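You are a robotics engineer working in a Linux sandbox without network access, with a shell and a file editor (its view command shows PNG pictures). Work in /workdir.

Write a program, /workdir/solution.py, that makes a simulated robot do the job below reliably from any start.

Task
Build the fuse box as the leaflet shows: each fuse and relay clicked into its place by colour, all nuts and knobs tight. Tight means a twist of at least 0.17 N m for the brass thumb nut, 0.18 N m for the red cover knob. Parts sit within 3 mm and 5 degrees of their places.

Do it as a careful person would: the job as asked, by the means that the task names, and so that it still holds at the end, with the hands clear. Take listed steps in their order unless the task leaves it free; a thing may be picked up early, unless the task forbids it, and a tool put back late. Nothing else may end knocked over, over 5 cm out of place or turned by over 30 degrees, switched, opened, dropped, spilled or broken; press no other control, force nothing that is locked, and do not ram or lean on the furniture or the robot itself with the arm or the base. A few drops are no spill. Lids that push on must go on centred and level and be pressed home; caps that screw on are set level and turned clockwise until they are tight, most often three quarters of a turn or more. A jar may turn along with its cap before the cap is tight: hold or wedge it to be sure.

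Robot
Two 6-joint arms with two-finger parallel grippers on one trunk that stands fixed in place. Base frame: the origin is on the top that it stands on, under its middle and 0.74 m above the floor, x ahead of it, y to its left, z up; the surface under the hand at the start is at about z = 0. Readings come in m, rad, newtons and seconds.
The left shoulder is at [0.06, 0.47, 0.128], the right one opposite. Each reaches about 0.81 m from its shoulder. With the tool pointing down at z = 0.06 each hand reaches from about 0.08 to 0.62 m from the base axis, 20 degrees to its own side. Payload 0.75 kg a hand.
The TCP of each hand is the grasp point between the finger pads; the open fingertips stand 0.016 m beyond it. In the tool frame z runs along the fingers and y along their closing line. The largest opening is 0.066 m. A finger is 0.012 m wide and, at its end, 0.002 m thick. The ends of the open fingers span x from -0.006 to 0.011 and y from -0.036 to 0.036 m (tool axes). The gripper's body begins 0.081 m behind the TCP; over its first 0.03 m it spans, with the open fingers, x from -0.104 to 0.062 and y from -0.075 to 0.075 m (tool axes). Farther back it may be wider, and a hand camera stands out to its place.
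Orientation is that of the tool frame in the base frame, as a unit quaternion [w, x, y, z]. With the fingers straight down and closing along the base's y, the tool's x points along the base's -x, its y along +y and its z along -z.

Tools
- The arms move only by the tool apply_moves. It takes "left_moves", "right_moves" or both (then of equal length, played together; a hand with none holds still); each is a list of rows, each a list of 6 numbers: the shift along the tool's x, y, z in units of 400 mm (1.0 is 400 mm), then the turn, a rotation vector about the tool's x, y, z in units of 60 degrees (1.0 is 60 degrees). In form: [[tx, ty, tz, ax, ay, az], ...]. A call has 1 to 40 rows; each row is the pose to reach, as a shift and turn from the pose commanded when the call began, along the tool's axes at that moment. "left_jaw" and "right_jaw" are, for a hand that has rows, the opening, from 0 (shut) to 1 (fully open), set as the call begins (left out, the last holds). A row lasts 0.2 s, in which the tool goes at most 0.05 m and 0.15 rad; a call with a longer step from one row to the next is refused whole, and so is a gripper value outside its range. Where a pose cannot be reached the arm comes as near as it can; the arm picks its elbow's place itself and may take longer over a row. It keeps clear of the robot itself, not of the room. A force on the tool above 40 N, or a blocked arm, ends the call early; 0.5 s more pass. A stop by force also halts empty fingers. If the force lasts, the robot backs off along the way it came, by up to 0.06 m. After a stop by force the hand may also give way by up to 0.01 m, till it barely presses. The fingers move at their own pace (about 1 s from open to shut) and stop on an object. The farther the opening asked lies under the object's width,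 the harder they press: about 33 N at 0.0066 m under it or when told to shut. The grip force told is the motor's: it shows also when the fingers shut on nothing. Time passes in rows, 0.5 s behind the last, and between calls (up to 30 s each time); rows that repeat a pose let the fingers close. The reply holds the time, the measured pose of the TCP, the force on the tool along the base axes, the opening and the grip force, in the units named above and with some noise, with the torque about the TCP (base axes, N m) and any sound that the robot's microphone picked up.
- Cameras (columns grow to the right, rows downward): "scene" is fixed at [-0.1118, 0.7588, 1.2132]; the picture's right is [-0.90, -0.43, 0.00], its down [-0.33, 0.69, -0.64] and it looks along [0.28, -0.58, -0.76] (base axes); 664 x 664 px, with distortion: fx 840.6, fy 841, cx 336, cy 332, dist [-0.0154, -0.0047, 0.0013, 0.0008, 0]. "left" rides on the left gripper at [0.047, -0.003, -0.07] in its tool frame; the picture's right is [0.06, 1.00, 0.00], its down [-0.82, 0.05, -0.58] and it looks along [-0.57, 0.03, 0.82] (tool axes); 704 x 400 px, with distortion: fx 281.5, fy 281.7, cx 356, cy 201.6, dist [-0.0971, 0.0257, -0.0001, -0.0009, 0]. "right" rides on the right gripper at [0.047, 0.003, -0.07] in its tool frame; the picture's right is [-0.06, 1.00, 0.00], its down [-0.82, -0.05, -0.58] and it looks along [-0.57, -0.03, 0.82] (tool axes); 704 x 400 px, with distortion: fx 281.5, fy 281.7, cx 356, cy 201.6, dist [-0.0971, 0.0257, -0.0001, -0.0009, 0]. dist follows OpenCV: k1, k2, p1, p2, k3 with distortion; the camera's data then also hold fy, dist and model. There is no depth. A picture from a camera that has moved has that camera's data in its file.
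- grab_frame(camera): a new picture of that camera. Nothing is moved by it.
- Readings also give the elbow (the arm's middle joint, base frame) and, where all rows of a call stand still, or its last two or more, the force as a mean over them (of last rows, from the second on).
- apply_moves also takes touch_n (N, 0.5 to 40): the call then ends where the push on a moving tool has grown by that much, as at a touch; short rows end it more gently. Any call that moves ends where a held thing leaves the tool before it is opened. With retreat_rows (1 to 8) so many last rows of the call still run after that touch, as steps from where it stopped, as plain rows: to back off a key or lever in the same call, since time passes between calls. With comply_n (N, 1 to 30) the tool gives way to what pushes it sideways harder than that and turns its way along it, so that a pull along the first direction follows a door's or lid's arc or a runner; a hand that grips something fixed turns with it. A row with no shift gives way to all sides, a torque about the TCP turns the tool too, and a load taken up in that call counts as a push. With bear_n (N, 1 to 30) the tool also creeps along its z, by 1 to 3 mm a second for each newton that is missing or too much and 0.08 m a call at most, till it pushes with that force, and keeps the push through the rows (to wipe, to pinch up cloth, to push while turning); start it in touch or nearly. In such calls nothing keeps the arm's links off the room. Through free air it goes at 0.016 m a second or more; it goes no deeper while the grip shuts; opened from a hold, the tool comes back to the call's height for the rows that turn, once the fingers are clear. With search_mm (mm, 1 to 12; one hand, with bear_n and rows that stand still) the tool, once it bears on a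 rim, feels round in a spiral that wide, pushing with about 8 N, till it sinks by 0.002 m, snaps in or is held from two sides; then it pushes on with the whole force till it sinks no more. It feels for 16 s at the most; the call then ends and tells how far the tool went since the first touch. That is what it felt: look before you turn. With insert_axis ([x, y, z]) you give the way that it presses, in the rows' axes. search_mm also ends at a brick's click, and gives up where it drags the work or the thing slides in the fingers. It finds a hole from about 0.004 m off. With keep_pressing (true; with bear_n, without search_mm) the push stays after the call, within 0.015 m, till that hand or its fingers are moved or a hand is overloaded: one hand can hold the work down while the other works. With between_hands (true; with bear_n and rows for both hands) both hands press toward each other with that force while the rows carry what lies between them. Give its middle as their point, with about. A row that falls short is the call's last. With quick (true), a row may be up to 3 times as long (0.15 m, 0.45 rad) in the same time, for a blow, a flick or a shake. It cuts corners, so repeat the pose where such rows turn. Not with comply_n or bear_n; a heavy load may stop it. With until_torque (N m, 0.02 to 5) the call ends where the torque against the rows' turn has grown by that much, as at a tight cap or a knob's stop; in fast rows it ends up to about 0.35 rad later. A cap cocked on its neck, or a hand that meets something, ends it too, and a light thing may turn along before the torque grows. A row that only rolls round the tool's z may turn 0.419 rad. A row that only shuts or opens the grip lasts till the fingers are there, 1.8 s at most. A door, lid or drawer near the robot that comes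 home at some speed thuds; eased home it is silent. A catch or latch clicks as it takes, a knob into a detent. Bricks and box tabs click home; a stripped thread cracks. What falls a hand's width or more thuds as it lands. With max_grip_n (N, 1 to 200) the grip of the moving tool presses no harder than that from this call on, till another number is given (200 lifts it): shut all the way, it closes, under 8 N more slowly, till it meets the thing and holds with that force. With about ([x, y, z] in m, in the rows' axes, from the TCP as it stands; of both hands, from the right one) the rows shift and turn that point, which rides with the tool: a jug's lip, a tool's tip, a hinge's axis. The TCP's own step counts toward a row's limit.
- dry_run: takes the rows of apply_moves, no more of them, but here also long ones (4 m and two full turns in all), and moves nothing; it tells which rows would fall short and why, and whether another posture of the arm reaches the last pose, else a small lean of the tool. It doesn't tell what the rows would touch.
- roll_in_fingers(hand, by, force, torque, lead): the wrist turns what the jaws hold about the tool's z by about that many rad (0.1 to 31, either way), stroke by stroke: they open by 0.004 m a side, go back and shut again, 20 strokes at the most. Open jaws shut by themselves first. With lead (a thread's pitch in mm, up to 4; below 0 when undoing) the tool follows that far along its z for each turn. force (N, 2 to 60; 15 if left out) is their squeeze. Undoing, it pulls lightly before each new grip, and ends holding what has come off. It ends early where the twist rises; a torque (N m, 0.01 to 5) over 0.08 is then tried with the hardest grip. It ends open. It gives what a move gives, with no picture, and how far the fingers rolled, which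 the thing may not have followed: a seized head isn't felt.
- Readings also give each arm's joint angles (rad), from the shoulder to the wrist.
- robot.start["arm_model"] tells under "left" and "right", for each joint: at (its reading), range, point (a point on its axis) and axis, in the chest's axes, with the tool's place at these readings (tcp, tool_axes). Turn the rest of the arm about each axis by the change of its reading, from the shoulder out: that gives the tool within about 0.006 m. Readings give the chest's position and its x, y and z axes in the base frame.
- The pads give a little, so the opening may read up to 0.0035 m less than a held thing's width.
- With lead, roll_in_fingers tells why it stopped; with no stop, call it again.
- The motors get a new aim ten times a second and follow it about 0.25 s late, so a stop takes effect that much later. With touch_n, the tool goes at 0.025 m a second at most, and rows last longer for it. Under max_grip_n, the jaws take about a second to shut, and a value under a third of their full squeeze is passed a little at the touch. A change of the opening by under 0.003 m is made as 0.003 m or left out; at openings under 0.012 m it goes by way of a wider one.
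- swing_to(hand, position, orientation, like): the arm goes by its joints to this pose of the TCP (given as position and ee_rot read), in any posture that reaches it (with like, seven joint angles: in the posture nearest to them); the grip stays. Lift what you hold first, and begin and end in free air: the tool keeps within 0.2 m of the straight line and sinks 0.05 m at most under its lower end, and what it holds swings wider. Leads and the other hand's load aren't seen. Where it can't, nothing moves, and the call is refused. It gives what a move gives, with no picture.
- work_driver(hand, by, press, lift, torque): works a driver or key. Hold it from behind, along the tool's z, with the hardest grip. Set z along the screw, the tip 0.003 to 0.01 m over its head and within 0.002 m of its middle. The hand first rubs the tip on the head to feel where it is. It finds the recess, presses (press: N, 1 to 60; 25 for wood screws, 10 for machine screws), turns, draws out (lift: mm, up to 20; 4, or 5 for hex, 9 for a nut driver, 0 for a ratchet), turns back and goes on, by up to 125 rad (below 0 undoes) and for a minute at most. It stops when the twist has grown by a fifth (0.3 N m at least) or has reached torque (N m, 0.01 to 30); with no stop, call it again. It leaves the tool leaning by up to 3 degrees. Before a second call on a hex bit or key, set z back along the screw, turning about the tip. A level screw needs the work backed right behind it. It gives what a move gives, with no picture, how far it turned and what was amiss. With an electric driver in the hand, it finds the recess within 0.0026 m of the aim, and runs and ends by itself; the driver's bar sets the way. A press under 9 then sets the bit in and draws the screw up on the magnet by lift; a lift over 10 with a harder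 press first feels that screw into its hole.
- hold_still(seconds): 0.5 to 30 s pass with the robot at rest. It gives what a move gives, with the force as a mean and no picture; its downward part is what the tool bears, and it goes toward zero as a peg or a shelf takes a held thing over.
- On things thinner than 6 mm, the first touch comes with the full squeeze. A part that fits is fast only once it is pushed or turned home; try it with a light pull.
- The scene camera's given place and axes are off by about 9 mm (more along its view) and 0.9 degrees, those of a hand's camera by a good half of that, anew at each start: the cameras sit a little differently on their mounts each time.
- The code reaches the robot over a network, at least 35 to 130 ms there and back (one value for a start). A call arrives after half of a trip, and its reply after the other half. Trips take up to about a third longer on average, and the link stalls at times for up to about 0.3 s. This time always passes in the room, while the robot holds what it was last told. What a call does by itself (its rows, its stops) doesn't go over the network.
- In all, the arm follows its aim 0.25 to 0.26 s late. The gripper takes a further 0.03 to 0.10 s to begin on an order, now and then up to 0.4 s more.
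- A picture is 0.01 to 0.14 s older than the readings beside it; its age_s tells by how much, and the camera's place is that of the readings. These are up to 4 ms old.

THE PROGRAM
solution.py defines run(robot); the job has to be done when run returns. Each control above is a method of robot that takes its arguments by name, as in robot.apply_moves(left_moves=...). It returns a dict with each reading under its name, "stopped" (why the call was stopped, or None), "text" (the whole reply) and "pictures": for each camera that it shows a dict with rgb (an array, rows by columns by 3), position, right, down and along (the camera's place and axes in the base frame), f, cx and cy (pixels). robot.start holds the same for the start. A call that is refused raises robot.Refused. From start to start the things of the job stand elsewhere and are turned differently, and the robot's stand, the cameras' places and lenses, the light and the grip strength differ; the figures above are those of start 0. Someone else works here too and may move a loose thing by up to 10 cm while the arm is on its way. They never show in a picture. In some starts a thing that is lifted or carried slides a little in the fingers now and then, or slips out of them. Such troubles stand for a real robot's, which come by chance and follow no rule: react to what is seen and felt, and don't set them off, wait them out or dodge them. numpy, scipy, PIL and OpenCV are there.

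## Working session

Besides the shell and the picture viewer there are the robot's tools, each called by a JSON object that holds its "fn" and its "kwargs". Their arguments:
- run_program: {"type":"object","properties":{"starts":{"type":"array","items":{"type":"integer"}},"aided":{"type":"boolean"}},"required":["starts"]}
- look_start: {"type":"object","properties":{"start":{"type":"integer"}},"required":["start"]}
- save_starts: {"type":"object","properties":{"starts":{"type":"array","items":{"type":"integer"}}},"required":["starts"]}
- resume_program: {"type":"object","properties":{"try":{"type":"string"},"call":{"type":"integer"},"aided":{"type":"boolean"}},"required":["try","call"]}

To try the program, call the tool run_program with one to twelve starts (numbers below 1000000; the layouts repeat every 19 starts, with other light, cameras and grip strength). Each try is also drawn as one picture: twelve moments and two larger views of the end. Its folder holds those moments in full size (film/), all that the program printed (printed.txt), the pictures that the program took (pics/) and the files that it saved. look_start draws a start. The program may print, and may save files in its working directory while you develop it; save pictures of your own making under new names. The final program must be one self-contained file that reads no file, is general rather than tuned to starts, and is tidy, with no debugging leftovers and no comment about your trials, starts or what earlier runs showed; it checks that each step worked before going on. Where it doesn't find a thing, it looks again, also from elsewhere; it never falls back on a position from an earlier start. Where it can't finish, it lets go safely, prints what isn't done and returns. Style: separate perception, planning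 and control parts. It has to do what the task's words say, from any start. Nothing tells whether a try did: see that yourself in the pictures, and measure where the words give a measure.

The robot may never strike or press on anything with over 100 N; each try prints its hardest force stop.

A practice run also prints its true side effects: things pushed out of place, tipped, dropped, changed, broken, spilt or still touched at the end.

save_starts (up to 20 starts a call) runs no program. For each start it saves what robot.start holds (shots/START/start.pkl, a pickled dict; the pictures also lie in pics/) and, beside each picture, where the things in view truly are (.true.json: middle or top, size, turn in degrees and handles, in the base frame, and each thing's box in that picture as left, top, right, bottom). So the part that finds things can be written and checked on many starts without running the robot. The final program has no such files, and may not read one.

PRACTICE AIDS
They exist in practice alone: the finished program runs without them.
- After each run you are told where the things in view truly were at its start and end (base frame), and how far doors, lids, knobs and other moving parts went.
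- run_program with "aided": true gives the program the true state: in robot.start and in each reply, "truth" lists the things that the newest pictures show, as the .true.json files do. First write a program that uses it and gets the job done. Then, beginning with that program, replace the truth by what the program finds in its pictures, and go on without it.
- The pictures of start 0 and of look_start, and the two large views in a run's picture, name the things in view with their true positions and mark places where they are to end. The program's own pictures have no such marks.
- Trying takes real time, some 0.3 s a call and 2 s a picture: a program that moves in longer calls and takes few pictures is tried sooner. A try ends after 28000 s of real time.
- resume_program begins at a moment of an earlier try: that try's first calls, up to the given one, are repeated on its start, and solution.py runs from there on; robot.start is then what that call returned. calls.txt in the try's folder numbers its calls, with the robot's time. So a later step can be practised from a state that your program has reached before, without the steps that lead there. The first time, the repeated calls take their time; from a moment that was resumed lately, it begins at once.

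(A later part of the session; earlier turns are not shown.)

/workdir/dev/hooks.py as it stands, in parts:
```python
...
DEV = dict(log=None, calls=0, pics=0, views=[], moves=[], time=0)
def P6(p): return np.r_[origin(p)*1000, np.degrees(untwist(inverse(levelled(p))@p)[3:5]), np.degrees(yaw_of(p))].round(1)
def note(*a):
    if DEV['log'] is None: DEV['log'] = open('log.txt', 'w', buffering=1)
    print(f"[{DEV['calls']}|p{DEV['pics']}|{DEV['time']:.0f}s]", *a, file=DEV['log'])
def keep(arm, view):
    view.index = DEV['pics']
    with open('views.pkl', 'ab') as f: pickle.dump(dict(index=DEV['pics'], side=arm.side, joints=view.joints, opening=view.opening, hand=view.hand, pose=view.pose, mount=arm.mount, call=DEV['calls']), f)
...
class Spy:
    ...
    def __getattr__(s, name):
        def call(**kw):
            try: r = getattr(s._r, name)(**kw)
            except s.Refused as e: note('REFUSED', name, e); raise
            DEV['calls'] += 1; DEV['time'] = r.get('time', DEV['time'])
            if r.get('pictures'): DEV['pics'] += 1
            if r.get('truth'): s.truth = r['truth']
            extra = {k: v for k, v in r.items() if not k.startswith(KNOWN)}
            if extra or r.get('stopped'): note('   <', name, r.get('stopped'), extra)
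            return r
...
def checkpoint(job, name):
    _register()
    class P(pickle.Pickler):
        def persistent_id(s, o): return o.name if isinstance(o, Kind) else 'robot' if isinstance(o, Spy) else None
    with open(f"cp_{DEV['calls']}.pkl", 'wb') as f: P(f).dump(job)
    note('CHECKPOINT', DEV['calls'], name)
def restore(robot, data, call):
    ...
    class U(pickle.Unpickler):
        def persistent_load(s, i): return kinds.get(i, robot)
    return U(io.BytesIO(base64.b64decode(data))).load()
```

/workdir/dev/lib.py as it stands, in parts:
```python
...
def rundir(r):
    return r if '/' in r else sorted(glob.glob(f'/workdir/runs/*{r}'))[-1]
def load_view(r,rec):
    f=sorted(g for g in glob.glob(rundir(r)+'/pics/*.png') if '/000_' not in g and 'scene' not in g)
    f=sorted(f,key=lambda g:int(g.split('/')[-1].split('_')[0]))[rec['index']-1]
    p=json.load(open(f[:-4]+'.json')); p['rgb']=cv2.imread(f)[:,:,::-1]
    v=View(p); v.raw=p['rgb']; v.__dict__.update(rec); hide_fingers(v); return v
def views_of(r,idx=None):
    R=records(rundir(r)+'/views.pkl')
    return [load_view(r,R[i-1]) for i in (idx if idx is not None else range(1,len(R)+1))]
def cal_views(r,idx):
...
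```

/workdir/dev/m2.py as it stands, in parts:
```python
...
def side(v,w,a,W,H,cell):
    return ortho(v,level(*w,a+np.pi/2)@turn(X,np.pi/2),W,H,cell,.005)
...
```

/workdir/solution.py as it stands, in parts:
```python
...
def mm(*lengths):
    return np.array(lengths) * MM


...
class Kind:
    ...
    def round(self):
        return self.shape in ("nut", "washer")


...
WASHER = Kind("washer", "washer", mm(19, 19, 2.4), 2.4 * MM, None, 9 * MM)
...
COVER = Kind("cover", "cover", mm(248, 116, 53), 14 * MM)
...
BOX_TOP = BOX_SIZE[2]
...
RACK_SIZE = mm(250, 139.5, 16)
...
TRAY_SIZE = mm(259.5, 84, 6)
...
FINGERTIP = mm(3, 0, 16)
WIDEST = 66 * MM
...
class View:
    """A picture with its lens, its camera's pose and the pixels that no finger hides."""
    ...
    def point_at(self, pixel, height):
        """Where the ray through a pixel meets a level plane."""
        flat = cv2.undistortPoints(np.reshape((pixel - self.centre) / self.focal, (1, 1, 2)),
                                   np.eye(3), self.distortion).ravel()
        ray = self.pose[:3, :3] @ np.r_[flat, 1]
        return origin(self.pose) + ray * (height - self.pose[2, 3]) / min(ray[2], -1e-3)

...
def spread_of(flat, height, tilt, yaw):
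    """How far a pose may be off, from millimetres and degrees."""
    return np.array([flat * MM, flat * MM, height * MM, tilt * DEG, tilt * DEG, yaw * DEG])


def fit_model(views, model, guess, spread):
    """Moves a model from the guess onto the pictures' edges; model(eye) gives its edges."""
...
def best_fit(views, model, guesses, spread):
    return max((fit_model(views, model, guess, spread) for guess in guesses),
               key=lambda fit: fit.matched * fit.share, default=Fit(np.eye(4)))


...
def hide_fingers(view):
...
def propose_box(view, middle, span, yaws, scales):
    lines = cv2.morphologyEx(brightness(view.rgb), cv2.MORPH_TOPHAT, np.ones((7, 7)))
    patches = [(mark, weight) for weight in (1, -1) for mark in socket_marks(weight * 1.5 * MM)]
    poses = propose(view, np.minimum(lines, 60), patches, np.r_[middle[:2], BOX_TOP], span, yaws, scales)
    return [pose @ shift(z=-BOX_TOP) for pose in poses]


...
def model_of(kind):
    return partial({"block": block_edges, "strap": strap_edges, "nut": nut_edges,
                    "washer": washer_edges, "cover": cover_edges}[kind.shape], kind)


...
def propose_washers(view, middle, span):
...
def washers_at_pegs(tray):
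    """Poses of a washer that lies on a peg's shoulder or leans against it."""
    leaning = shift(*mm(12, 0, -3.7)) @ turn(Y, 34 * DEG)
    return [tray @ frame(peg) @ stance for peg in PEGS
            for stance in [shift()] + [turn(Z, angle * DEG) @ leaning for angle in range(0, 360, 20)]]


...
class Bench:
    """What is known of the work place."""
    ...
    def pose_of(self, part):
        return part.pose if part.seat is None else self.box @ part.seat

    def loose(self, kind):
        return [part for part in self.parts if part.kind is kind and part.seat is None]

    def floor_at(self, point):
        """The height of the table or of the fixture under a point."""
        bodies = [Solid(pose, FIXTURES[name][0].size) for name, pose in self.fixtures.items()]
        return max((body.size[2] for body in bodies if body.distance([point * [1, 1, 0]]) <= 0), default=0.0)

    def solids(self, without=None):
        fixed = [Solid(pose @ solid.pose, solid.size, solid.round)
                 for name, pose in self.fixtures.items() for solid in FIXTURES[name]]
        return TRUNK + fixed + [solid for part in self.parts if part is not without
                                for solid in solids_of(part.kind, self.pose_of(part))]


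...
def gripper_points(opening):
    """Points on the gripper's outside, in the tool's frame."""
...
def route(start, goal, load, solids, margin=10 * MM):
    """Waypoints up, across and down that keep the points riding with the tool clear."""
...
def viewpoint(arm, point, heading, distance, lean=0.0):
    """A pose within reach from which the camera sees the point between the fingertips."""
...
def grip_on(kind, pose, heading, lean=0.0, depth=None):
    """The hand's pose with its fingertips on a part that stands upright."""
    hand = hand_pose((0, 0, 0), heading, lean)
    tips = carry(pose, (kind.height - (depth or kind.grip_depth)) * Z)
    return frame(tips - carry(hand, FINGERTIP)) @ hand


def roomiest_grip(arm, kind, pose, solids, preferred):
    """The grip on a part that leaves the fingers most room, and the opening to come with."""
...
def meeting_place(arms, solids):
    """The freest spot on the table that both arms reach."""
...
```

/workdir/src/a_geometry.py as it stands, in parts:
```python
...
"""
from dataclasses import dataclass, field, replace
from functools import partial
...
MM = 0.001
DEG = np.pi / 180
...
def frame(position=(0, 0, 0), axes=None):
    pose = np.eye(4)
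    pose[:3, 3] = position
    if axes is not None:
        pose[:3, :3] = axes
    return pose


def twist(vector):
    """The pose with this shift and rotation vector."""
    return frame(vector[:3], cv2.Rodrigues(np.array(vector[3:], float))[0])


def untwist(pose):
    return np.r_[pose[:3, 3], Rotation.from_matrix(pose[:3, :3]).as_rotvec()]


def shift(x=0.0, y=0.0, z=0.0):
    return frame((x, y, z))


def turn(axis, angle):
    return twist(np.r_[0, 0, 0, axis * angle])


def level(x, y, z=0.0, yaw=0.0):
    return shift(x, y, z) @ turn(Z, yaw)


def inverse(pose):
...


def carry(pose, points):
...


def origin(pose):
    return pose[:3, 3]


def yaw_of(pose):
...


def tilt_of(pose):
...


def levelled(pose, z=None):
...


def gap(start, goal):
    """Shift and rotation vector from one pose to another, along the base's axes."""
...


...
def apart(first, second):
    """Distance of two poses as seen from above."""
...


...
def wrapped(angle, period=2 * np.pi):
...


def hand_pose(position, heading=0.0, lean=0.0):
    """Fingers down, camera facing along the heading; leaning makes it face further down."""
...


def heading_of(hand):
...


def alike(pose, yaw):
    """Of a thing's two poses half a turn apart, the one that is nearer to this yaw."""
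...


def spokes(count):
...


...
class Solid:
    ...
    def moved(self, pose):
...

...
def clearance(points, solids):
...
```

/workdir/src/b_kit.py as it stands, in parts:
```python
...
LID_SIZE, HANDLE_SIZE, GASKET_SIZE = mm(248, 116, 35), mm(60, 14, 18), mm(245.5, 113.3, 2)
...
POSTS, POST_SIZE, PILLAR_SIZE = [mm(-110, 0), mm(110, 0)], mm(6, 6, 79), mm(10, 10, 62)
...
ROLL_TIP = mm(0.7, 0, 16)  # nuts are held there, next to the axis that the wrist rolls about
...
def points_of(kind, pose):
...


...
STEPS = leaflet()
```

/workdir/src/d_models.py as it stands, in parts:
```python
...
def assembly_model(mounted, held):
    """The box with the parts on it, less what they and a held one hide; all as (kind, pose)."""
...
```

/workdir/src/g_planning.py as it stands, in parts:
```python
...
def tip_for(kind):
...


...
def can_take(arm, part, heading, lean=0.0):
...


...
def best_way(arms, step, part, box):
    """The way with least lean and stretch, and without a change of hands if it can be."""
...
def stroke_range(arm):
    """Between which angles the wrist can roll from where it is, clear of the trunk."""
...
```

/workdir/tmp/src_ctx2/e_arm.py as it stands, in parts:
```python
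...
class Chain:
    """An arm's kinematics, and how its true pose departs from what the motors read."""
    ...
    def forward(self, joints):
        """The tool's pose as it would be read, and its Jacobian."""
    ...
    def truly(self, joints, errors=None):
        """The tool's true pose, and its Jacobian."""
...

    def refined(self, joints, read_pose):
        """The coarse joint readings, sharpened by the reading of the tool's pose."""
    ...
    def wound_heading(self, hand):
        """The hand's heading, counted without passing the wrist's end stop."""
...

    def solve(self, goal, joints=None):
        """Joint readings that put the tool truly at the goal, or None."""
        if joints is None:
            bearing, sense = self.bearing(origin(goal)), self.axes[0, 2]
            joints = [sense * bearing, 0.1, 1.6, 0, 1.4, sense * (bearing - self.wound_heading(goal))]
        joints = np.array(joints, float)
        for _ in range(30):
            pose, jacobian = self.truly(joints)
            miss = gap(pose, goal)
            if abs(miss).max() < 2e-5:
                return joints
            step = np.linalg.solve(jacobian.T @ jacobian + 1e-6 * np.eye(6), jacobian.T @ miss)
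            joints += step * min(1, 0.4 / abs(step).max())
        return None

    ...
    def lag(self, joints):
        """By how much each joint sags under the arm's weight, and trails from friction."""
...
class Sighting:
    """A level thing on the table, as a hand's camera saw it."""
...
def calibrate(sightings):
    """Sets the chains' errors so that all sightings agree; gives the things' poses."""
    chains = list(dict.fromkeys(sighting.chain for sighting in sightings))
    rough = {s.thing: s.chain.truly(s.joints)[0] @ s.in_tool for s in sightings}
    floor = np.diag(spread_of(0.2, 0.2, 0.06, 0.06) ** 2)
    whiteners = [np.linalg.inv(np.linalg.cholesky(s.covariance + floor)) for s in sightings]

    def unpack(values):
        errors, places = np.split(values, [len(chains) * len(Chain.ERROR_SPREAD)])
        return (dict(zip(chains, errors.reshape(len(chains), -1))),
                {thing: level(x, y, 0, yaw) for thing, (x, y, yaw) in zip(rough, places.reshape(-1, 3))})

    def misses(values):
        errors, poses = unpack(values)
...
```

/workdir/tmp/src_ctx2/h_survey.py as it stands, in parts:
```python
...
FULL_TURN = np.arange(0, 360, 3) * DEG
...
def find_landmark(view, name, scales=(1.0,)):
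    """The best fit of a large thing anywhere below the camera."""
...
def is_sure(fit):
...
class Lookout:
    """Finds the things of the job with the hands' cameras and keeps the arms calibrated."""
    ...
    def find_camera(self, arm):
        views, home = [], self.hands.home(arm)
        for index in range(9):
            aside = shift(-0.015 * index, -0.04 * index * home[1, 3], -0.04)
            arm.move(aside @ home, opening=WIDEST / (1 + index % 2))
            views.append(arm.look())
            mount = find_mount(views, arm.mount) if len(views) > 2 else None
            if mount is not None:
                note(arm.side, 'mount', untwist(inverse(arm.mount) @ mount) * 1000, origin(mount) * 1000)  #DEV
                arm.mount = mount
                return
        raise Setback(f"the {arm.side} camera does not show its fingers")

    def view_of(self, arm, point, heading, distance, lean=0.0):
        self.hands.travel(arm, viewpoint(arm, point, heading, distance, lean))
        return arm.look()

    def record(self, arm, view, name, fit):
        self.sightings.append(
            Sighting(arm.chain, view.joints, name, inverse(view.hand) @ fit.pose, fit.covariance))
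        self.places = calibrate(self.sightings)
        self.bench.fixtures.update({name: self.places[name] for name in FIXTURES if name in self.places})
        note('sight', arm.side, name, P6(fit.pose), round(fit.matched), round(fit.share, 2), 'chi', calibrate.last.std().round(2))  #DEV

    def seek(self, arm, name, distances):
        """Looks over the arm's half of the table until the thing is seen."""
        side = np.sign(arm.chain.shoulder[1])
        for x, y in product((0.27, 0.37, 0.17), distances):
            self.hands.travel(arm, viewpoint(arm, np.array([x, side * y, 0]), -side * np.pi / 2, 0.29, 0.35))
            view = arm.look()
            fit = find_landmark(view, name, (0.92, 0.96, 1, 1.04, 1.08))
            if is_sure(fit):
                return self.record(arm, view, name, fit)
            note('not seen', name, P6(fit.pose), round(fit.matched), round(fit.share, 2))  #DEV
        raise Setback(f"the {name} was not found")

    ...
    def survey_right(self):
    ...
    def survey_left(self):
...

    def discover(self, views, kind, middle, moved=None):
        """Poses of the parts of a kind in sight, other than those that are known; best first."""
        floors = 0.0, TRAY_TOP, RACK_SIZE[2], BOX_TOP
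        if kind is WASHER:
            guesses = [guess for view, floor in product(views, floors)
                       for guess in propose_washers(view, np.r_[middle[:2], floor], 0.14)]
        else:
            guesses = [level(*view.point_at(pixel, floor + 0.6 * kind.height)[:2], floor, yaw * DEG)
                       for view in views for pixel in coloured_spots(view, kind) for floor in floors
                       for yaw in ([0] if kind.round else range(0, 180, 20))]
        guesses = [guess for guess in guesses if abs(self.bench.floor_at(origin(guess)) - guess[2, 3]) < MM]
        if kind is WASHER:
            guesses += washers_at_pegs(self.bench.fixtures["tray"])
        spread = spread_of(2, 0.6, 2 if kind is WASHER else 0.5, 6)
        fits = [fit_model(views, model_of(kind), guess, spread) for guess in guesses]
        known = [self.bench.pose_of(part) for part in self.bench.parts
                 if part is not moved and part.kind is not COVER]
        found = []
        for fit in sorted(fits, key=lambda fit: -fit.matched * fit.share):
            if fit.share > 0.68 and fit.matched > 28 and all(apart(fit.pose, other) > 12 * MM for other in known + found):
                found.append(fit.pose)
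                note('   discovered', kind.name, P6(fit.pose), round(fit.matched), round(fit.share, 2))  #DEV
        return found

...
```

View /workdir/tmp/a.png

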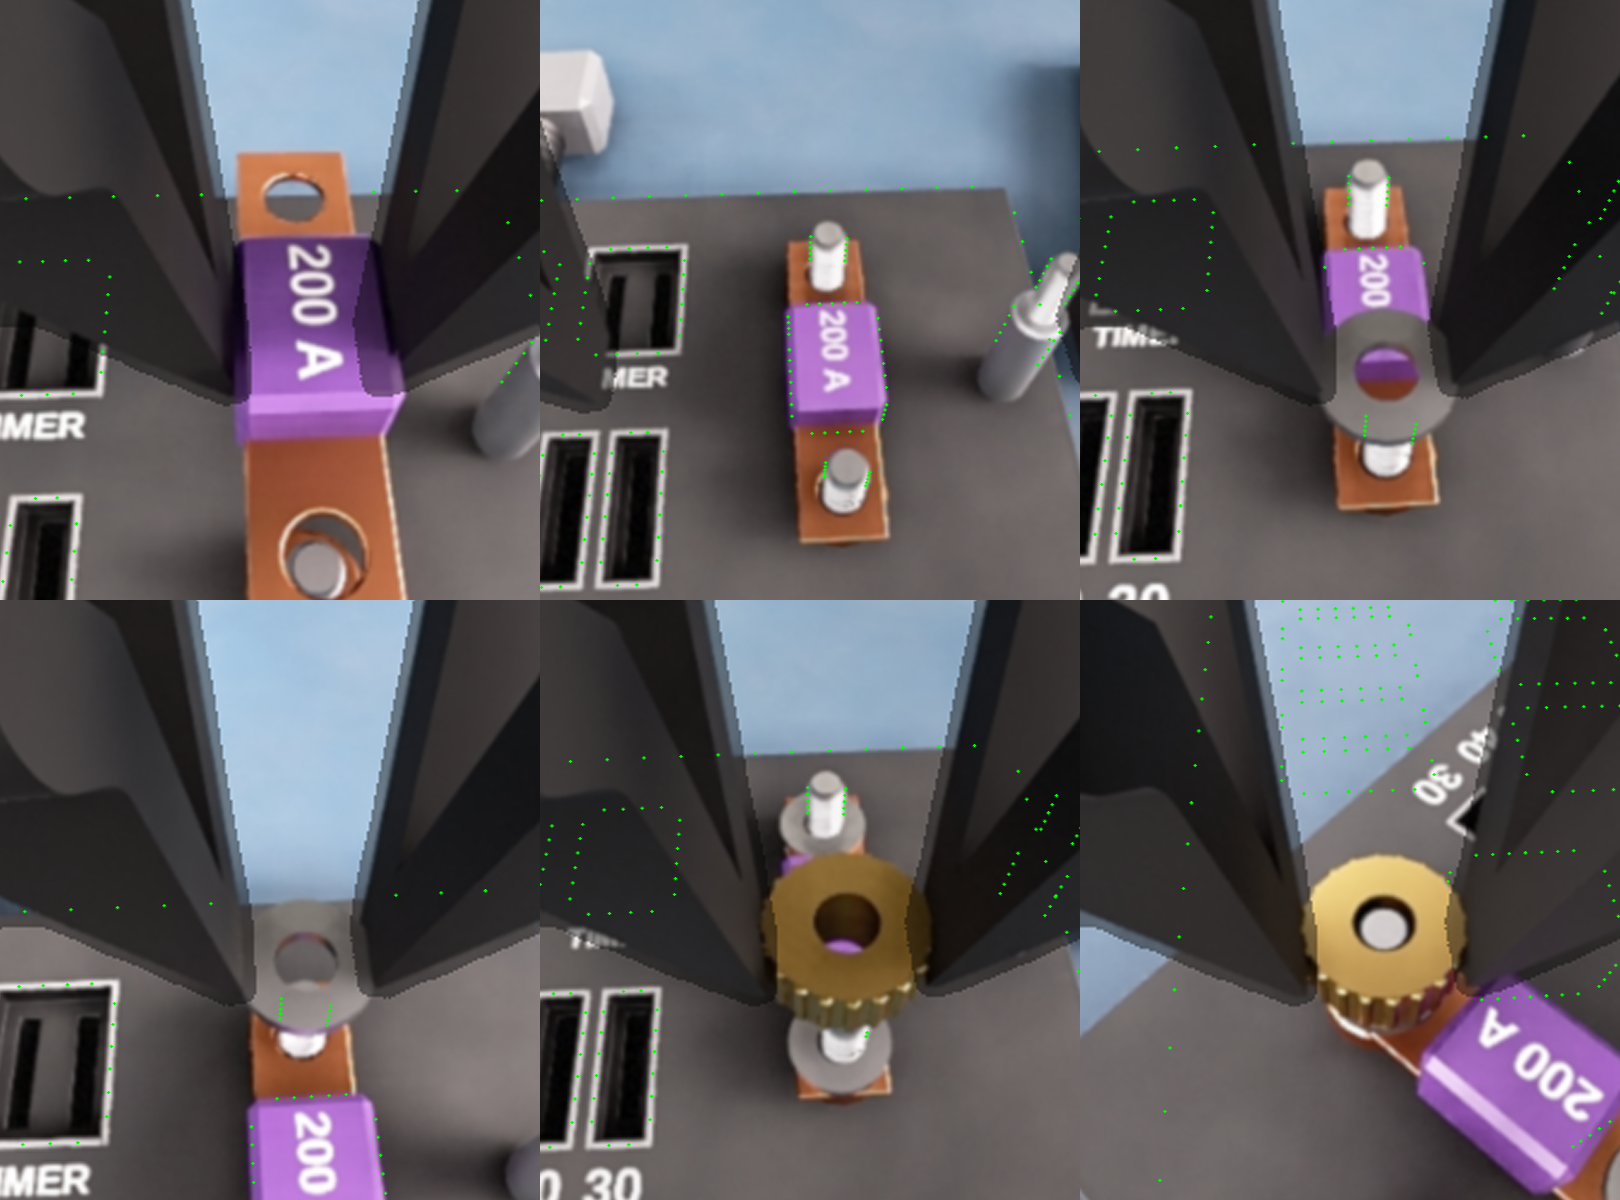

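```bash
cd /workdir && python3 - <<'EOF'
def sub(path, old, new, count=1):
    s=open(path).read(); assert old in s, (path, old); open(path,'w').write(s.replace(old,new,count))
p='src/e_arm.py'
sub(p,'''    def solve(self''','''    def swivel(self, start, goal):
        return self.wound_heading(goal) - self.wound_heading(start)

    def between(self, start, goal, share):
        """A pose on the straight way, turning the way round that the wrist can."""
        swivel = self.swivel(start, goal)
        pose = between(start, frame(origin(goal), (turn(Z, -swivel) @ goal)[:3, :3]), share)
        return frame(origin(pose), (turn(Z, swivel * share) @ pose)[:3, :3])

    def solve(self''')
sub(p,'''    floor = np.diag(spread_of(0.2, 0.2, 0.06, 0.06) ** 2)
    whiteners = [np.linalg.inv(np.linalg.cholesky(s.covariance + floor)) for s in sightings]''','''    whiteners = [np.linalg.inv(np.linalg.cholesky(s.covariance)) for s in sightings]''')
sub('dev/lib.py',"[rec['index']-1]","[rec['index']-1+(1 if rec.get('resumed') else 0)]")
sub('dev/lib.py',"""    return [load_view(r,R[i-1])""","""    n=len([g for g in glob.glob(rundir(r)+'/pics/*.png') if '/000_' not in g and 'scene' not in g])
    for x in R: x['resumed']=n>len(R)
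    return [load_view(r,R[i-1])""")
EOF
ls runs/012_start2/pics | head -5 | tr '\n' ' '; ls runs/012_start2/pics | wc -l
cat > src/f_control.py <<'EOF'
# ======================================================================================
# Control
# ======================================================================================

ROW_UNITS = np.repeat([0.4, 60 * DEG], 3)
ROW_LIMITS = 0.049, 0.147
ROW_TIME = 0.2
ROWS_PER_CALL = 40


class Setback(Exception):
    """A step did not go as planned."""


def reading_of(reply, side):
    w, x, y, z = reply[side + "_ee_rot"]
    return frame(reply[side + "_position"], Rotation.from_quat([x, y, z, w]).as_matrix())


def steps_for(start, goal, length, angle):
    difference = gap(start, goal)
    return max(np.linalg.norm(difference[:3]) / length, np.linalg.norm(difference[3:]) / angle)


class Arm:
    """Moves one arm in true coordinates and takes pictures with its camera."""

    def __init__(self, robot, side):
        start = robot.start
        chest = frame(start["chest position"], np.transpose(start["chest axes"]))
        self.robot, self.side = robot, side
        self.chain = Chain(start["arm_model"][side], chest)
        self.clicks = 0
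        self.read(start)
        self.commanded, self.out_of_step = self.reading, False
        self.mount = inverse(self.reading) @ View(start["pictures"][side]).pose

    def read(self, reply):
        self.reply = reply  #DEV
        self.reading = reading_of(reply, self.side)
        angles = np.array(reply[self.side + "_joint angles"])[self.chain.used]
        self.joints = self.chain.refined(angles, self.reading)
        self.opening = reply[self.side + "_width"]
        self.stopped = reply.get("stopped")
        self.clicks += any(sound in str(reply.get("heard")) for sound in ("snap", "click"))

    @property
    def pose(self):
        return self.chain.truly(self.joints)[0]

    def look(self):
        view = View(self.robot.grab_frame(camera=self.side)["pictures"][self.side])
        view.joints, view.opening = self.joints, self.opening
        self.orient(view)
        keep(self, view)  #DEV
        return view

    def orient(self, view):
        """Sets a picture's pose by the present calibration."""
        view.hand = self.chain.truly(view.joints)[0]
        view.pose = view.hand @ self.mount
        hide_fingers(view)

    def swing(self, joints):
        """Goes to these joint readings through free air; the commanded pose is known after it."""
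        aim = self.chain.forward(joints - self.chain.lag(joints)[0])[0]
        x, y, z, w = Rotation.from_matrix(aim[:3, :3]).as_quat().tolist()
        posture = np.zeros(7)
        posture[self.chain.used] = joints
        self.read(self.robot.swing_to(hand=self.side, position=origin(aim).tolist(),
                                      orientation=[w, x, y, z], like=posture.tolist()))
        self.commanded, self.out_of_step = aim, False

    def play(self, rows, opening=None, **options):
        """One call with shifts and turns from the commanded pose."""
        options[self.side + "_moves"] = (np.array(rows) / ROW_UNITS).tolist()
        if opening is not None:
            options[self.side + "_jaw"] = float(np.clip(opening / WIDEST, 0, 1))
        self.read(self.robot.apply_moves(**options))
        self.commanded = self.reading if self.stopped else self.commanded @ twist(rows[-1])
        self.out_of_step |= bool(self.stopped)

    def send(self, aims, opening=None):
        rows = [self.commanded]
        for aim in aims:
            start, count = rows[-1], int(steps_for(rows[-1], aim, *ROW_LIMITS)) + 1
            rows += [between(start, aim, (index + 1) / count) for index in range(count)]
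        for first in range(1, len(rows), ROWS_PER_CALL):
            self.play([untwist(inverse(self.commanded) @ row)
                       for row in rows[first:first + ROWS_PER_CALL]], opening)
            if self.stopped:
                raise Setback(self.stopped)

    def track(self, goals, speed):
        """Joint readings along straight lines through the goals, easing off at the end."""
        poses = [self.pose]
        for goal in goals:
            start = poses[-1]
            count = int(max(steps_for(start, goal, speed * ROW_TIME, 0.13),
                            abs(self.chain.swivel(start, goal)) / 0.13)) + 1
            poses += [self.chain.between(start, goal, (index + 1) / count) for index in range(count)]
        poses[-1:] = [between(poses[-2], poses[-1], share) for share in (0.6, 0.9, 1)]
        path = [self.joints]
        for pose in poses[1:]:
            path.append(self.chain.solve(pose, path[-1]))
            if path[-1] is None:
                raise Setback("it is out of the arm's reach")
        return path

    def move(self, *goals, speed=0.18, opening=None, push=0.0):
        """Follows straight lines, aiming ahead of sag and friction; ends pushing down so hard."""
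        path, aims, sense = self.track(goals, speed), [], np.zeros(6)
        for index, joints in enumerate(path[1:]):
            sag, friction = self.chain.lag(joints)
            sense = np.clip(sense + (joints - path[index]) / 0.0008, -1, 1)
            aims.append(joints - sag + friction * sense)
        if push:
            strain = self.chain.strain(joints, -push * Z)
            strain += friction * np.clip(strain / 0.002, -1, 1)
            aims += [joints - sag + strain * share for share in (0.5, 0.7, 0.85, 1, 1)]
        else:
            aims += [aims[-1], aims[-1], joints - sag]
        self.send([self.chain.forward(aim)[0] for aim in aims], opening)
        moved(self, path, sense, goals[-1], push)  #DEV

    def nudge(self, change):
        """Turns some joints a little while friction holds the others."""
        sag, friction = self.chain.lag(self.joints)
        before = self.joints  #DEV
        rest = self.joints + change - sag
        aims = [rest + friction * np.sign(change)] * 3 + [rest]
        self.send([self.chain.forward(aim)[0] for aim in aims])
        nudged(self, before, change)  #DEV

    def slopes(self, point):
        """How a point that rides with the tool moves with each joint."""
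        pose, jacobian = self.chain.truly(self.joints)
        return jacobian[:3] + np.cross(jacobian[3:].T, pose[:3, :3] @ point).T

    def settle(self, goal, point, within):
        """Brings a point that rides with the tool exactly to where it is at the goal."""
        if steps_for(self.pose, goal, 5 * MM, 1.3 * DEG) > 1:
            self.move(goal, speed=0.05)
        used, allowed = [0, 1, 4], np.array([within, 0.8 * MM, within])
        for _ in range(8):
            slopes = self.slopes(point)[:, used]
            wanted = np.linalg.solve(slopes, carry(goal, point) - carry(self.pose, point))
            change = np.zeros(6)
            change[used] = wanted * (abs(wanted) * np.linalg.norm(slopes, axis=0) > allowed)
            if not change.any():
                break
            self.nudge(change)
        note('    settled', _, (carry(self.pose, point) - carry(goal, point)) * 1000)  #DEV

    def dip(self, goal, point, below, within):
        """Lowers a riding point exactly through its place at the goal, by the shoulder alone."""
        slope = self.slopes(point)[:, 1]
        self.settle(frame(slope / slope[2] * 2.5 * MM) @ goal, point, within)
        sink = carry(goal, point)[2] - below - carry(self.pose, point)[2]
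        self.nudge(np.eye(6)[1] * sink / slope[2])

    def roll(self, angle, speed, **options):
        """Turns the wrist alone; gives how far it went."""
        count, before = min(int(abs(angle) / speed / ROW_TIME) + 1, ROWS_PER_CALL), self.joints[5]
        self.play([np.eye(6)[5] * angle * (index + 1) / count for index in range(count)], **options)
        return self.joints[5] - before

    def open_to(self, opening):
        self.send([self.commanded] * 2, opening)

    def holds(self, kind):
        return abs(self.opening + MM - kind.size[1]) < 3.5 * MM


EOF
cat > src/g_zhands.py <<'EOF'
# ======================================================================================
# The job: handling
# ======================================================================================


def pinched(kind, in_tool):
    """The pose in the tool's frame that a part takes between the shut fingers."""
    pitch = np.arctan2(in_tool[0, 2], in_tool[2, 2])
    return frame(origin(in_tool) * [1, 0, 1]) @ turn(Y, pitch)


class Hands:
    """The two arms, of which one at a time works in the middle, and the part that it holds."""

    def __init__(self, robot, bench):
        self.arms = self.left, self.right = Arm(robot, "left"), Arm(robot, "right")
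        self.bench, self.working = bench, None
        self.part = self.hold = None  # the held part and its pose in the tool's frame

    def home(self, arm):
        return hand_pose(arm.chain.shoulder * [1, 0.94, 0] + [0.31, 0, 0.2], 0, 0.35)

    def begin(self):
        for arm in sorted(self.arms, key=lambda arm: abs(arm.reading[1, 3])):
            arm.swing(arm.chain.solve(shift(z=0.03) @ self.home(arm)))

    def park(self):
        if self.working:
            self.travel(self.working, self.home(self.working))
            self.working = None

    def travel(self, arm, goal, opening=WIDEST):
        """Takes a hand to the goal above everything on the way; an empty one opens so far."""
        if self.working is not arm:
            self.park()
        self.working = arm
        if self.part:
            opening = None
            load = np.vstack([gripper_points(arm.opening), points_of(self.part.kind, self.hold)])
        else:
            load = gripper_points(max(opening, arm.opening))
        arm.move(*route(arm, goal, load, self.bench.solids(self.part)), opening=opening)

    @property
    def held_pose(self):
        return self.working.pose @ self.hold

    def hand_for(self, pose):
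        """The hand's pose that puts the held part there."""
        return pose @ inverse(self.hold)

    def grasp(self, arm, part, grip, opening):
        kind = part.kind
        self.travel(arm, shift(z=kind.grip_depth + 12 * MM) @ grip, opening)
        arm.dip(grip, tip_for(kind), MM if kind is WASHER else 0, within=0.8 * MM)
        arm.open_to(0)
        note('  grasp', kind.name, 'tips', (carry(arm.pose, tip_for(kind)) - carry(grip, tip_for(kind))) * 1000, 'w', arm.opening, arm.reply[arm.side + '_grip_force'])  #DEV
        if not arm.holds(kind):
            arm.open_to(opening)
            raise Setback(f"the fingers missed the {kind.name}")
        self.part, self.hold = part, pinched(kind, inverse(arm.pose) @ part.pose)
        arm.move(shift(z=18 * MM) @ arm.pose, speed=0.04)

    def set_down(self, pose):
        """Lays the held part on the surface under this pose."""
        arm, part = self.working, self.part
        hand = self.hand_for(pose)
        if part.kind is not COVER:
            hand = frame(origin(pose), hand_pose((0, 0, 0), yaw_of(pose))[:3, :3])
        lowest = min(points_of(part.kind, hand @ self.hold)[:, 2].min(), carry(hand, FINGERTIP)[2])
        hand = shift(z=pose[2, 3] - lowest) @ hand
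        self.travel(arm, shift(z=15 * MM) @ hand)
        arm.move(hand, speed=0.04)
        self.let_go()
        part.pose = levelled(part.pose, pose[2, 3])

    def let_go(self, seat=None, play=8 * MM):
        part, self.part = self.part, None
        part.pose, part.seat = self.held_pose, seat
        self.working.open_to(part.kind.size[1] + play)

    def withdraw(self):
        """Lifts the hand straight up over everything."""
        arm = self.working
        rise = max(POST_SIZE[2] + 8 * MM - carry(arm.pose, FINGERTIP)[2], 0)
        arm.move(shift(z=rise + 5 * MM) @ arm.pose, speed=0.1)
        if arm.out_of_step:
            arm.swing(arm.joints)

    def notice_loss(self):
        if self.part and not self.working.holds(self.part.kind):
            self.part.pose, self.part.astray = levelled(self.held_pose, 0), True
            self.part = None


EOF
python3 - <<'EOF'
p='/workdir/src/h_survey.py'
s=open(p).read()
s=s[:s.index('    def discover(')]
s=s.replace('''        self.sightings.append(
            Sighting(arm.chain, view.joints, name, inverse(view.hand) @ fit.pose, fit.covariance))
''','''        pose = alike(fit.pose, yaw_of(self.bench.box)) if name in ("cover", "tray") else fit.pose
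        doubt = spread_of(0.5, 3, 0.6, 0.3) if name == "tray" else spread_of(0.2, 0.2, 0.06, 0.06)
        self.sightings.append(Sighting(arm.chain, view.joints, name, inverse(view.hand) @ pose,
                                       fit.covariance + np.diag(doubt ** 2)))
''').replace('''        views, home = [], self.hands.home(arm)
''','''        views, home = [], self.hands.home(arm)
''').replace("            arm.move(aside @ home, opening=WIDEST / (1 + index % 2))","            self.hands.travel(arm, aside @ home, WIDEST / (1 + index % 2))")
s=s.replace('''        self.hands.travel(arm, viewpoint(arm, point, heading, distance, lean))
        return arm.look()
''','''        hand, solids = viewpoint(arm, point, heading, distance, lean), self.bench.solids(self.hands.part)
        while clearance(carry(hand, gripper_points(WIDEST)), solids) < 6 * MM:
            hand = shift(z=10 * MM) @ hand
        self.hands.travel(arm, hand)
        return arm.look()
''').replace('''            self.hands.travel(arm, viewpoint(arm, np.array([x, side * y, 0]), -side * np.pi / 2, 0.29, 0.35))
            view = arm.look()
''','''            view = self.view_of(arm, np.array([x, side * y, 0]), -side * np.pi / 2, 0.29, 0.35)
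''')
s+='''    def discover(self, views, kind, middle, astray=None):
        """Poses of the parts of a kind in sight, other than those that are known; best first."""
        floors = 0.0, TRAY_SIZE[2], RACK_SIZE[2], BOX_TOP
        if kind is WASHER:
            guesses = [guess for view, floor in product(views, floors)
                       for guess in propose_washers(view, np.r_[middle[:2], floor], 0.14)]
        elif kind.hue:
            guesses = [level(*view.point_at(pixel, floor + 0.6 * kind.height)[:2], floor, yaw * DEG)
                       for view in views for pixel in coloured_spots(view, kind) for floor in floors
                       for yaw in ([0] if kind.round else range(0, 180, 20))]
        else:
            guesses = []
        guesses = [guess for guess in guesses if abs(self.bench.floor_at(origin(guess)) - guess[2, 3]) < MM]
        if kind is WASHER:
            guesses += washers_at_pegs(self.bench.fixtures["tray"])
        spread = spread_of(2, 0.6, 2 if kind is WASHER else 0.5, 6)
        fits = [fit_model(views, model_of(kind), guess, spread) for guess in guesses]
        known = [self.bench.pose_of(part) for part in self.bench.parts
                 if part is not astray and part.kind is not COVER]
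        found = []
        for fit in sorted(fits, key=lambda fit: -fit.matched * fit.share):
            if fit.share > 0.68 and fit.matched > 28 and all(apart(fit.pose, other) > 12 * MM for other in known + found):
                found.append(fit.pose)
                note('   discovered', kind.name, P6(fit.pose), round(fit.matched), round(fit.share, 2))  #DEV
        return found

    def nearest_arm(self, point):
        return min(self.hands.arms, key=lambda arm: np.linalg.norm(point - arm.chain.shoulder))

    def search(self, part):
        """Looks for a part round where it was last."""
        for offset in np.vstack([np.zeros(3), 0.11 * spokes(5)]):
            middle = np.clip(origin(part.pose) + offset, [0.12, -0.6, 0], [0.44, 0.6, 0])
            arm = self.nearest_arm(middle)
            views = [self.view_of(arm, middle, arm.chain.bearing(middle) + swivel * DEG, 0.22, 15 * DEG)
                     for swivel in (-45, 45)]
            if part.kind is COVER:
                found = [fit.pose for fit in (find_landmark(view, "cover") for view in views) if is_sure(fit)]
            else:
                found = self.discover(views, part.kind, middle, part)
            if found:
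                part.pose, part.astray = found[0], False
                return
        raise Setback(f"the {part.kind.name} was not found")

    def locate(self, arm, part, heading):
        """Takes a close look at a loose part and updates its pose."""
        kind = part.kind
        headings = [heading + 50 * DEG, heading] if tilt_of(part.pose) > 15 * DEG else [heading]
        distance = 0.19 if kind is COVER else 0.135
        views = [self.view_of(arm, carry(part.pose, kind.height * Z), way, distance, 10 * DEG) for way in headings]
        fit = fit_model(views, model_of(kind), part.pose, spread_of(2, 0.3, 3 if len(views) > 1 else 0.3, 2))
        note('locate', kind.name, P6(fit.pose), gap(part.pose, fit.pose)[:3] * 1000, round(fit.matched), round(fit.share, 2))  #DEV
        if fit.share < 0.5 or fit.matched < 20:
            part.astray = True
            raise Setback(f"the {kind.name} is not where it was")
        part.pose = fit.pose

    def see_hold(self, view):
        """Updates how the held part sits in the fingers."""
        model, guess = model_of(self.hands.part.kind), view.hand @ self.hands.hold
        fit = fit_model([view], model, guess, np.r_[mm(1, 0.5, 0.6), 0.5 * DEG, 1 * DEG, 0.5 * DEG])
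        note('  hold', P6(inverse(guess) @ fit.pose), round(fit.matched), round(fit.share, 2))  #DEV
        if fit.share < 0.8:
            tips = view.hand @ frame(FINGERTIP)
            guesses = [tips @ turn(Y, angle * DEG) @ inverse(tips) @ guess for angle in range(-24, 25, 8)]
            slid = best_fit([view], model, guesses, np.r_[mm(3, 0.5, 2), 0.5 * DEG, 4 * DEG, 0.5 * DEG])
            note('  slid?', P6(inverse(guess) @ slid.pose), round(slid.matched), round(slid.share, 2))  #DEV
            if slid.matched > 1.25 * fit.matched:
                fit = slid
        if fit.share < 0.35:
            raise Setback("it does not show in the fingers")
        self.hands.hold = inverse(view.hand) @ fit.pose

    def assembly(self, view):
        mounted = [(part.kind, part.seat) for part in self.bench.parts if part.seat is not None]
        held = [(self.hands.part.kind, inverse(self.bench.box) @ view.hand @ self.hands.hold)] if self.hands.part else []
        return assembly_model(mounted, held)

    def see_box(self, view):
        """Updates the box's pose from a close picture."""
        fit = fit_model([view], self.assembly(view), levelled(self.bench.box, 0), spread_of(1.8, 0.5, 0.2, 0.6))
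        note('  box', P6(fit.pose), P6(inverse(self.bench.box) @ fit.pose)[[0, 1, 5]], round(fit.matched), round(fit.share, 2))  #DEV
        if fit.share > 0.55 and fit.matched > 20:
            self.bench.fixtures["box"] = fit.pose
            return True
        return False

    def find_box(self, arm):
        """Looks for the box from farther off."""
        for swivel in (0, 50, -50):
            middle = origin(self.bench.box)
            view = self.view_of(arm, middle, arm.chain.bearing(middle) + swivel * DEG, 0.29, 15 * DEG)
            guesses = [self.bench.box, *propose_box(view, middle, 0.15, FULL_TURN, [1.0])]
            fit = best_fit([view], self.assembly(view), guesses, spread_of(4, 1, 0.4, 2))
            note('  find box', P6(fit.pose), round(fit.matched), round(fit.share, 2))  #DEV
            if fit.share > 0.6 and fit.matched > 70:
                self.bench.fixtures["box"] = fit.pose
                return
        raise Setback("the box was not found")

    def is_seated(self, arm, part, seat):
        """Whether a part shows at this pose in the box's frame, from here or from another side."""
        for swivel in (0, 60, -120):
            if swivel:
                view = self.view_of(arm, origin(self.bench.box @ seat), heading_of(arm.pose) + swivel * DEG, 0.17)
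            else:
                view = arm.look()
            self.see_box(view)
            fit = fit_model([view], model_of(part.kind), self.bench.box @ seat, spread_of(0.6, 2, 1.5, 1))
            note('  seated?', part.kind.name, P6(inverse(self.bench.box @ seat) @ fit.pose), round(fit.matched), round(fit.share, 2))  #DEV
            if fit.share > 0.5 and steps_for(self.bench.box @ seat, fit.pose, 3 * MM, 5 * DEG) < 1:
                return True
        return False


'''
open(p,'w').write(s)
EOF
cat > src/i_job.py <<'EOF'
# ======================================================================================
# The job: building the box
# ======================================================================================

ATTEMPTS = 6
HOVER = 12 * MM
PROBES = np.vstack([np.zeros(3), 0.9 * MM * spokes(5)])  # where a hole is tried, round the aim
PRESSES = 23, 29, 34, 36  # N
FREE_DROP = 5.4 * MM  # of a nut down its stud, before the thread takes
SNUG, TIGHT = 0.12, 0.21  # N m


class Fitter:
    """Fetches, mounts and fastens the parts."""

    def __init__(self, robot):
        self.troubles = Setback, robot.Refused
        self.bench = Bench()
        self.hands = Hands(robot, self.bench)
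        self.lookout = Lookout(self.bench, self.hands)

    def complete(self, step):
        part = self.bench.loose(step.kind)[0]
        for _ in range(ATTEMPTS):
            try:
                return self.perform(step, part)
            except self.troubles as trouble:
                print(f"{step}: {trouble}")
                note('SETBACK', step, trouble); checkpoint(self, 'setback')  #DEV
                with suppress(*self.troubles):
                    self.recover()
        raise Setback(f"gave up on the {step}")

    def recover(self):
        self.hands.notice_loss()
        arm = self.hands.working
        if not self.hands.part and arm.opening < 0.5 * WIDEST:
            arm.open_to(arm.opening + 6 * MM)
        self.hands.withdraw()

    def perform(self, step, part):
        self.hands.notice_loss()
        if part.seat is None and not self.hands.part:
            self.fetch(step, part)
        if part.seat is None:
            self.mount(step)
        if step.kind.shape == "nut":
            self.screw(step, part)
        self.hands.withdraw()
        if step.kind.shape == "block":
            if not part.clicked:
                self.press_home(part)
        elif not self.lookout.is_seated(self.way.arm, part, self.way.seat):
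            part.pose, part.seat, part.astray = self.bench.pose_of(part), None, True
            raise Setback("it does not show in its place")

    def fetch(self, step, part):
        """Gets a part into the hand that will mount it, by way of the table if need be."""
        if part.astray:
            self.lookout.search(part)
        way = self.way = best_way(self.hands.arms, step, part, self.bench.box)
        note('STEP', step, way.arm.side, np.degrees(way.lean), np.degrees(yaw_of(way.seat)))  #DEV
        heading = yaw_of(self.bench.box @ way.seat)
        if not can_take(way.arm, part, heading, way.lean):
            self.take(next(arm for arm in self.hands.arms if arm is not way.arm), part, heading, 0.0)
            self.lay_aside()
        self.take(way.arm, part, heading, way.lean)

    def take(self, arm, part, heading, lean):
        if part.kind.round:
            bearing = arm.chain.bearing(origin(part.pose))
            heading = bearing + (np.clip(wrapped(heading - bearing), -1, 1) if arm is self.way.arm else 0)
        grip, _ = roomiest_grip(arm, part, heading, lean, self.bench.solids(part))
        self.lookout.locate(arm, part, heading_of(grip))
        self.hands.grasp(arm, part, *roomiest_grip(arm, part, heading_of(grip), lean, self.bench.solids(part)))

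    def lay_aside(self):
        part = self.hands.part
        if part.kind is COVER:
            self.hands.set_down(alike(part.pose, yaw_of(self.hands.held_pose)))
        else:
            self.hands.set_down(frame(meeting_place(self.hands.arms, self.bench.solids(part))))
        self.hands.withdraw()

    def over_seat(self, height, offset=(0, 0, 0)):
        """The hand's pose that holds the part so high over its seat."""
        return self.hands.hand_for(frame(offset + height * Z) @ self.bench.box @ self.way.seat)

    def height(self):
        """How high the held part is over its seat."""
        note('    at', P6(inverse(self.bench.box @ self.way.seat) @ self.hands.held_pose), self.way.arm.reply[self.way.arm.side + '_contact_force'])  #DEV
        return (inverse(self.bench.box @ self.way.seat) @ self.hands.held_pose)[2, 3]

    def take_aim(self, step):
        """Holds the part over its place and sees both in one picture."""
        arm = self.way.arm
        for _ in range(3):
            self.hands.travel(arm, self.over_seat(step.entry + HOVER + (LID_SIZE[2] if step.kind is COVER else 0)))
            view = arm.look()
            self.lookout.see_hold(view)
            if not self.lookout.see_box(view):
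                self.lookout.find_box(arm)
            elif apart(self.hands.held_pose, self.bench.box @ self.way.seat) < 5 * MM:
                return
        raise Setback("its place does not show")

    def mount(self, step):
        self.take_aim(step)
        for offset in PROBES:
            if self.enters(step, offset):
                break
        else:
            if step.kind.shape != "block":
                self.lay_aside()
            raise Setback("it does not go in")
        arm, part, seat = self.way.arm, self.hands.part, self.way.seat
        if step.kind.shape == "block":
            part.clicked = self.press(lambda: self.over_seat(self.height() - MM))
        elif step.kind.shape == "nut":
            seat = seat @ shift(z=step.entry - FREE_DROP)
        else:
            arm.move(self.over_seat(0.5 * MM), speed=0.03)
            self.height()  #DEV
        self.hands.let_go(seat)

    def enters(self, step, offset):
        """Lowers the part a little; tells whether it sank rather than stood on a rim."""
        arm, point = self.way.arm, origin(self.hands.hold)
        if step.kind is COVER:
            point = carry(self.hands.hold, LID_SIZE[2] * Z)
        if step.kind.shape == "block":
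            arm.dip(self.over_seat(step.entry, offset), point, 5 * MM, within=0.5 * MM)
            return self.height() < step.entry - 1.5 * MM
        arm.dip(self.over_seat(step.entry, offset), point, 5.5 * MM, within=0.35 * MM)
        if step.kind.shape == "nut":
            self.height()  #DEV
            arm.move(self.over_seat(min(self.height(), step.entry - 3 * MM), offset), push=4)
            self.height()  #DEV
            arm.roll(min(1.0, stroke_range(arm)[1]), 1.0, until_torque=SNUG)
        return self.height() < step.entry - 2.5 * MM

    def press(self, aim):
        """Pushes down harder and harder till something clicks."""
        arm, clicks = self.way.arm, self.way.arm.clicks
        for force in PRESSES:
            with suppress(Setback):
                arm.move(aim(), push=force)
            note('    press', force, arm.reply[arm.side + '_contact_force'], carry(inverse(self.bench.box), carry(arm.pose, FINGERTIP)) * 1000)  #DEV
            if arm.clicks > clicks:
                break
        arm.nudge(np.zeros(6))
        return arm.clicks > clicks

    def press_home(self, part):
        """Presses on a plugged part's top with the shut fingers."""
        arm = self.way.arm
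        self.lookout.see_box(arm.look())
        seat = self.bench.pose_of(part)
        touch = shift(z=part.kind.grip_depth) @ grip_on(part.kind, seat, yaw_of(seat), self.way.lean)
        self.hands.travel(arm, shift(z=20 * MM) @ touch, opening=8 * MM)
        arm.dip(shift(z=10 * MM) @ touch, FINGERTIP, 6 * MM, within=0.6 * MM)
        part.clicked = self.press(lambda: shift(z=arm.pose[2, 3] - touch[2, 3] - MM) @ touch)
        proud = arm.pose[2, 3] - touch[2, 3]
        self.hands.withdraw()
        if not part.clicked and proud > 1.5 * MM:
            raise Setback("it does not click in")

    def regrip(self, part):
        """Opens, winds the wrist back and takes the nut again; gives the room for a stroke."""
        arm, kind = self.way.arm, part.kind
        arm.open_to(kind.size[1] + 7 * MM)
        nut = self.bench.pose_of(part)
        if steps_for(arm.pose, grip_on(kind, nut, heading_of(arm.pose)), 8 * MM, 8 * DEG) > 1:
            self.hands.travel(arm, shift(z=15 * MM) @ grip_on(kind, nut, yaw_of(nut)), kind.size[1] + 7 * MM)
        back, ahead = stroke_range(arm)
        arm.roll(back, 2.0)
        view = arm.look()
        self.lookout.see_box(view)
        fit = fit_model([view], model_of(kind), self.bench.pose_of(part), spread_of(1, 0.3, 0.3, 1))
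        note('  nut', P6(inverse(self.bench.pose_of(part)) @ fit.pose), round(fit.share, 2), 'z', part.seat[2, 3])  #DEV
        nut = levelled(fit.pose) if fit.share > 0.55 else self.bench.pose_of(part)
        arm.settle(grip_on(kind, nut, heading_of(arm.pose)), ROLL_TIP, within=0.6 * MM)
        arm.open_to(0)
        if not arm.holds(kind):
            raise Setback("the fingers missed it")
        return ahead - back

    def screw(self, step, part):
        """Runs a nut or knob down, stroke by stroke, till it resists the twist that is asked."""
        arm, room = self.way.arm, 0.0
        while part.seat[2, 3] > step.seat[2] - 4 * MM:
            if room < 0.8:
                room = self.regrip(part)
            near_seat = part.seat[2, 3] < step.seat[2] + 1.3 * step.kind.pitch
            turned = arm.roll(room, 0.9 if near_seat else 2.0, until_torque=SNUG)
            room -= turned
            part.seat = part.seat @ shift(z=-step.kind.pitch * max(turned, 0.5) / (2 * np.pi))
            note('  stroke', round(turned, 2), 'z', round(part.seat[2, 3] * 1000, 1), 'tips', carry(inverse(self.bench.pose_of(part)), carry(arm.pose, ROLL_TIP)) * 1000, arm.reply[arm.side + '_moment'], arm.opening)  #DEV
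            if arm.stopped:
                if room < 0.8 or not arm.holds(step.kind):
                    room = self.regrip(part)
                turned = arm.roll(0.7, 0.2, until_torque=TIGHT)
                note('  tighten', round(turned, 3), arm.stopped)  #DEV
                room -= turned
                if "torque" in str(arm.stopped):
                    part.seat = self.way.seat
                    return arm.open_to(step.kind.size[1] + 7 * MM)
        raise Setback("it does not get tight")

    def leave(self):
        """Lays down what is held and takes the hands away."""
        with suppress(*self.troubles):
            self.hands.notice_loss()
            if self.hands.part:
                self.lay_aside()
        with suppress(*self.troubles):
            self.hands.park()


def run(robot):
    fitter, left_to_do = Fitter(robot), list(STEPS)
    try:
        fitter.hands.begin()
        fitter.lookout.survey_right()
        fitter.lookout.survey_left()
        while left_to_do:
            fitter.complete(left_to_do[0])
            left_to_do.pop(0)
    except fitter.troubles as trouble:
        print(f"Stopped: {trouble}")
    fitter.leave()
    print("Not done: " + ", ".join(map(str, left_to_do)) if left_to_do else "The fuse box is built.")


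EOF
sed -i 's/^from dataclasses import/from contextlib import suppress\nfrom dataclasses import/' src/a_geometry.py
python3 - <<'EOF'
def sub(path, old, new, count=1):
    s=open(path).read(); assert old in s, (path, old); open(path,'w').write(s.replace(old,new,count))
p='/workdir/dev/hooks.py'
sub(p,"KNOWN = ","""def nudged(arm, before, change):
    with open('nudges.pkl', 'ab') as f: pickle.dump(dict(side=arm.side, before=before, change=change, got=arm.joints, call=DEV['calls'], lag=arm.chain.lag(before), off=arm.out_of_step, opening=arm.opening, J=arm.slopes(FINGERTIP)), f)
KNOWN = """)
sub(p,"            if r.get('truth'): s.truth = r['truth']\n","""            if r.get('truth') and r.get('pictures'):
                s.truth = r['truth']
                with open('truth.pkl', 'ab') as f: pickle.dump((DEV['calls'], DEV['pics'], s.truth), f)
""")
sub(p,"'robot' if isinstance(o, Spy) else None","'robot' if isinstance(o, Spy) else 'Refused' if o is getattr(job, 'troubles', (0, 0))[1] and o != 0 else None")
sub(p,"return kinds.get(i, robot)","return robot.Refused if i == 'Refused' else kinds.get(i, robot)")
EOF
cat > exp/e6.py <<'EOF'
def run(robot):
    robot = Spy(robot); F = Fitter(robot)
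    things = robot.start['truth']; things = things['things'] if isinstance(things, dict) else things
    yaw = round([t for t in things if t['name'] == 'fuse box body'][0]['yaw'])
    todo = {0: STEPS[:5], 1: STEPS[5:17], 2: STEPS[17:]}[{-63: 0, -101: 0, -70: 0, -97: 1, -90: 1, -94: 1, -115: 1, -102: 1, -81: 2, -75: 2, -105: 2, -77: 2}.get(yaw, 1)]
    try:
        F.hands.begin(); F.lookout.survey_right()
        if todo[0].kind.shape != 'block': F.lookout.survey_left()
        for step in todo:
            checkpoint(F, str(step)); F.complete(step)
            if DEV['time'] > 900: break
    except F.troubles as e: note('STOPPED', e)
    except Exception: note('CRASH', traceback.format_exc())
    F.leave(); note('END')
ATTEMPTS = 3
EOF
dev/build.sh exp/e6.py; python3 -m pyflakes solution.py 2>&1 | head
```

```text
284_right.json 284_right.png 289_right.json 289_right.png 301_right.json 58
python3.13: No module named pyflakes
```

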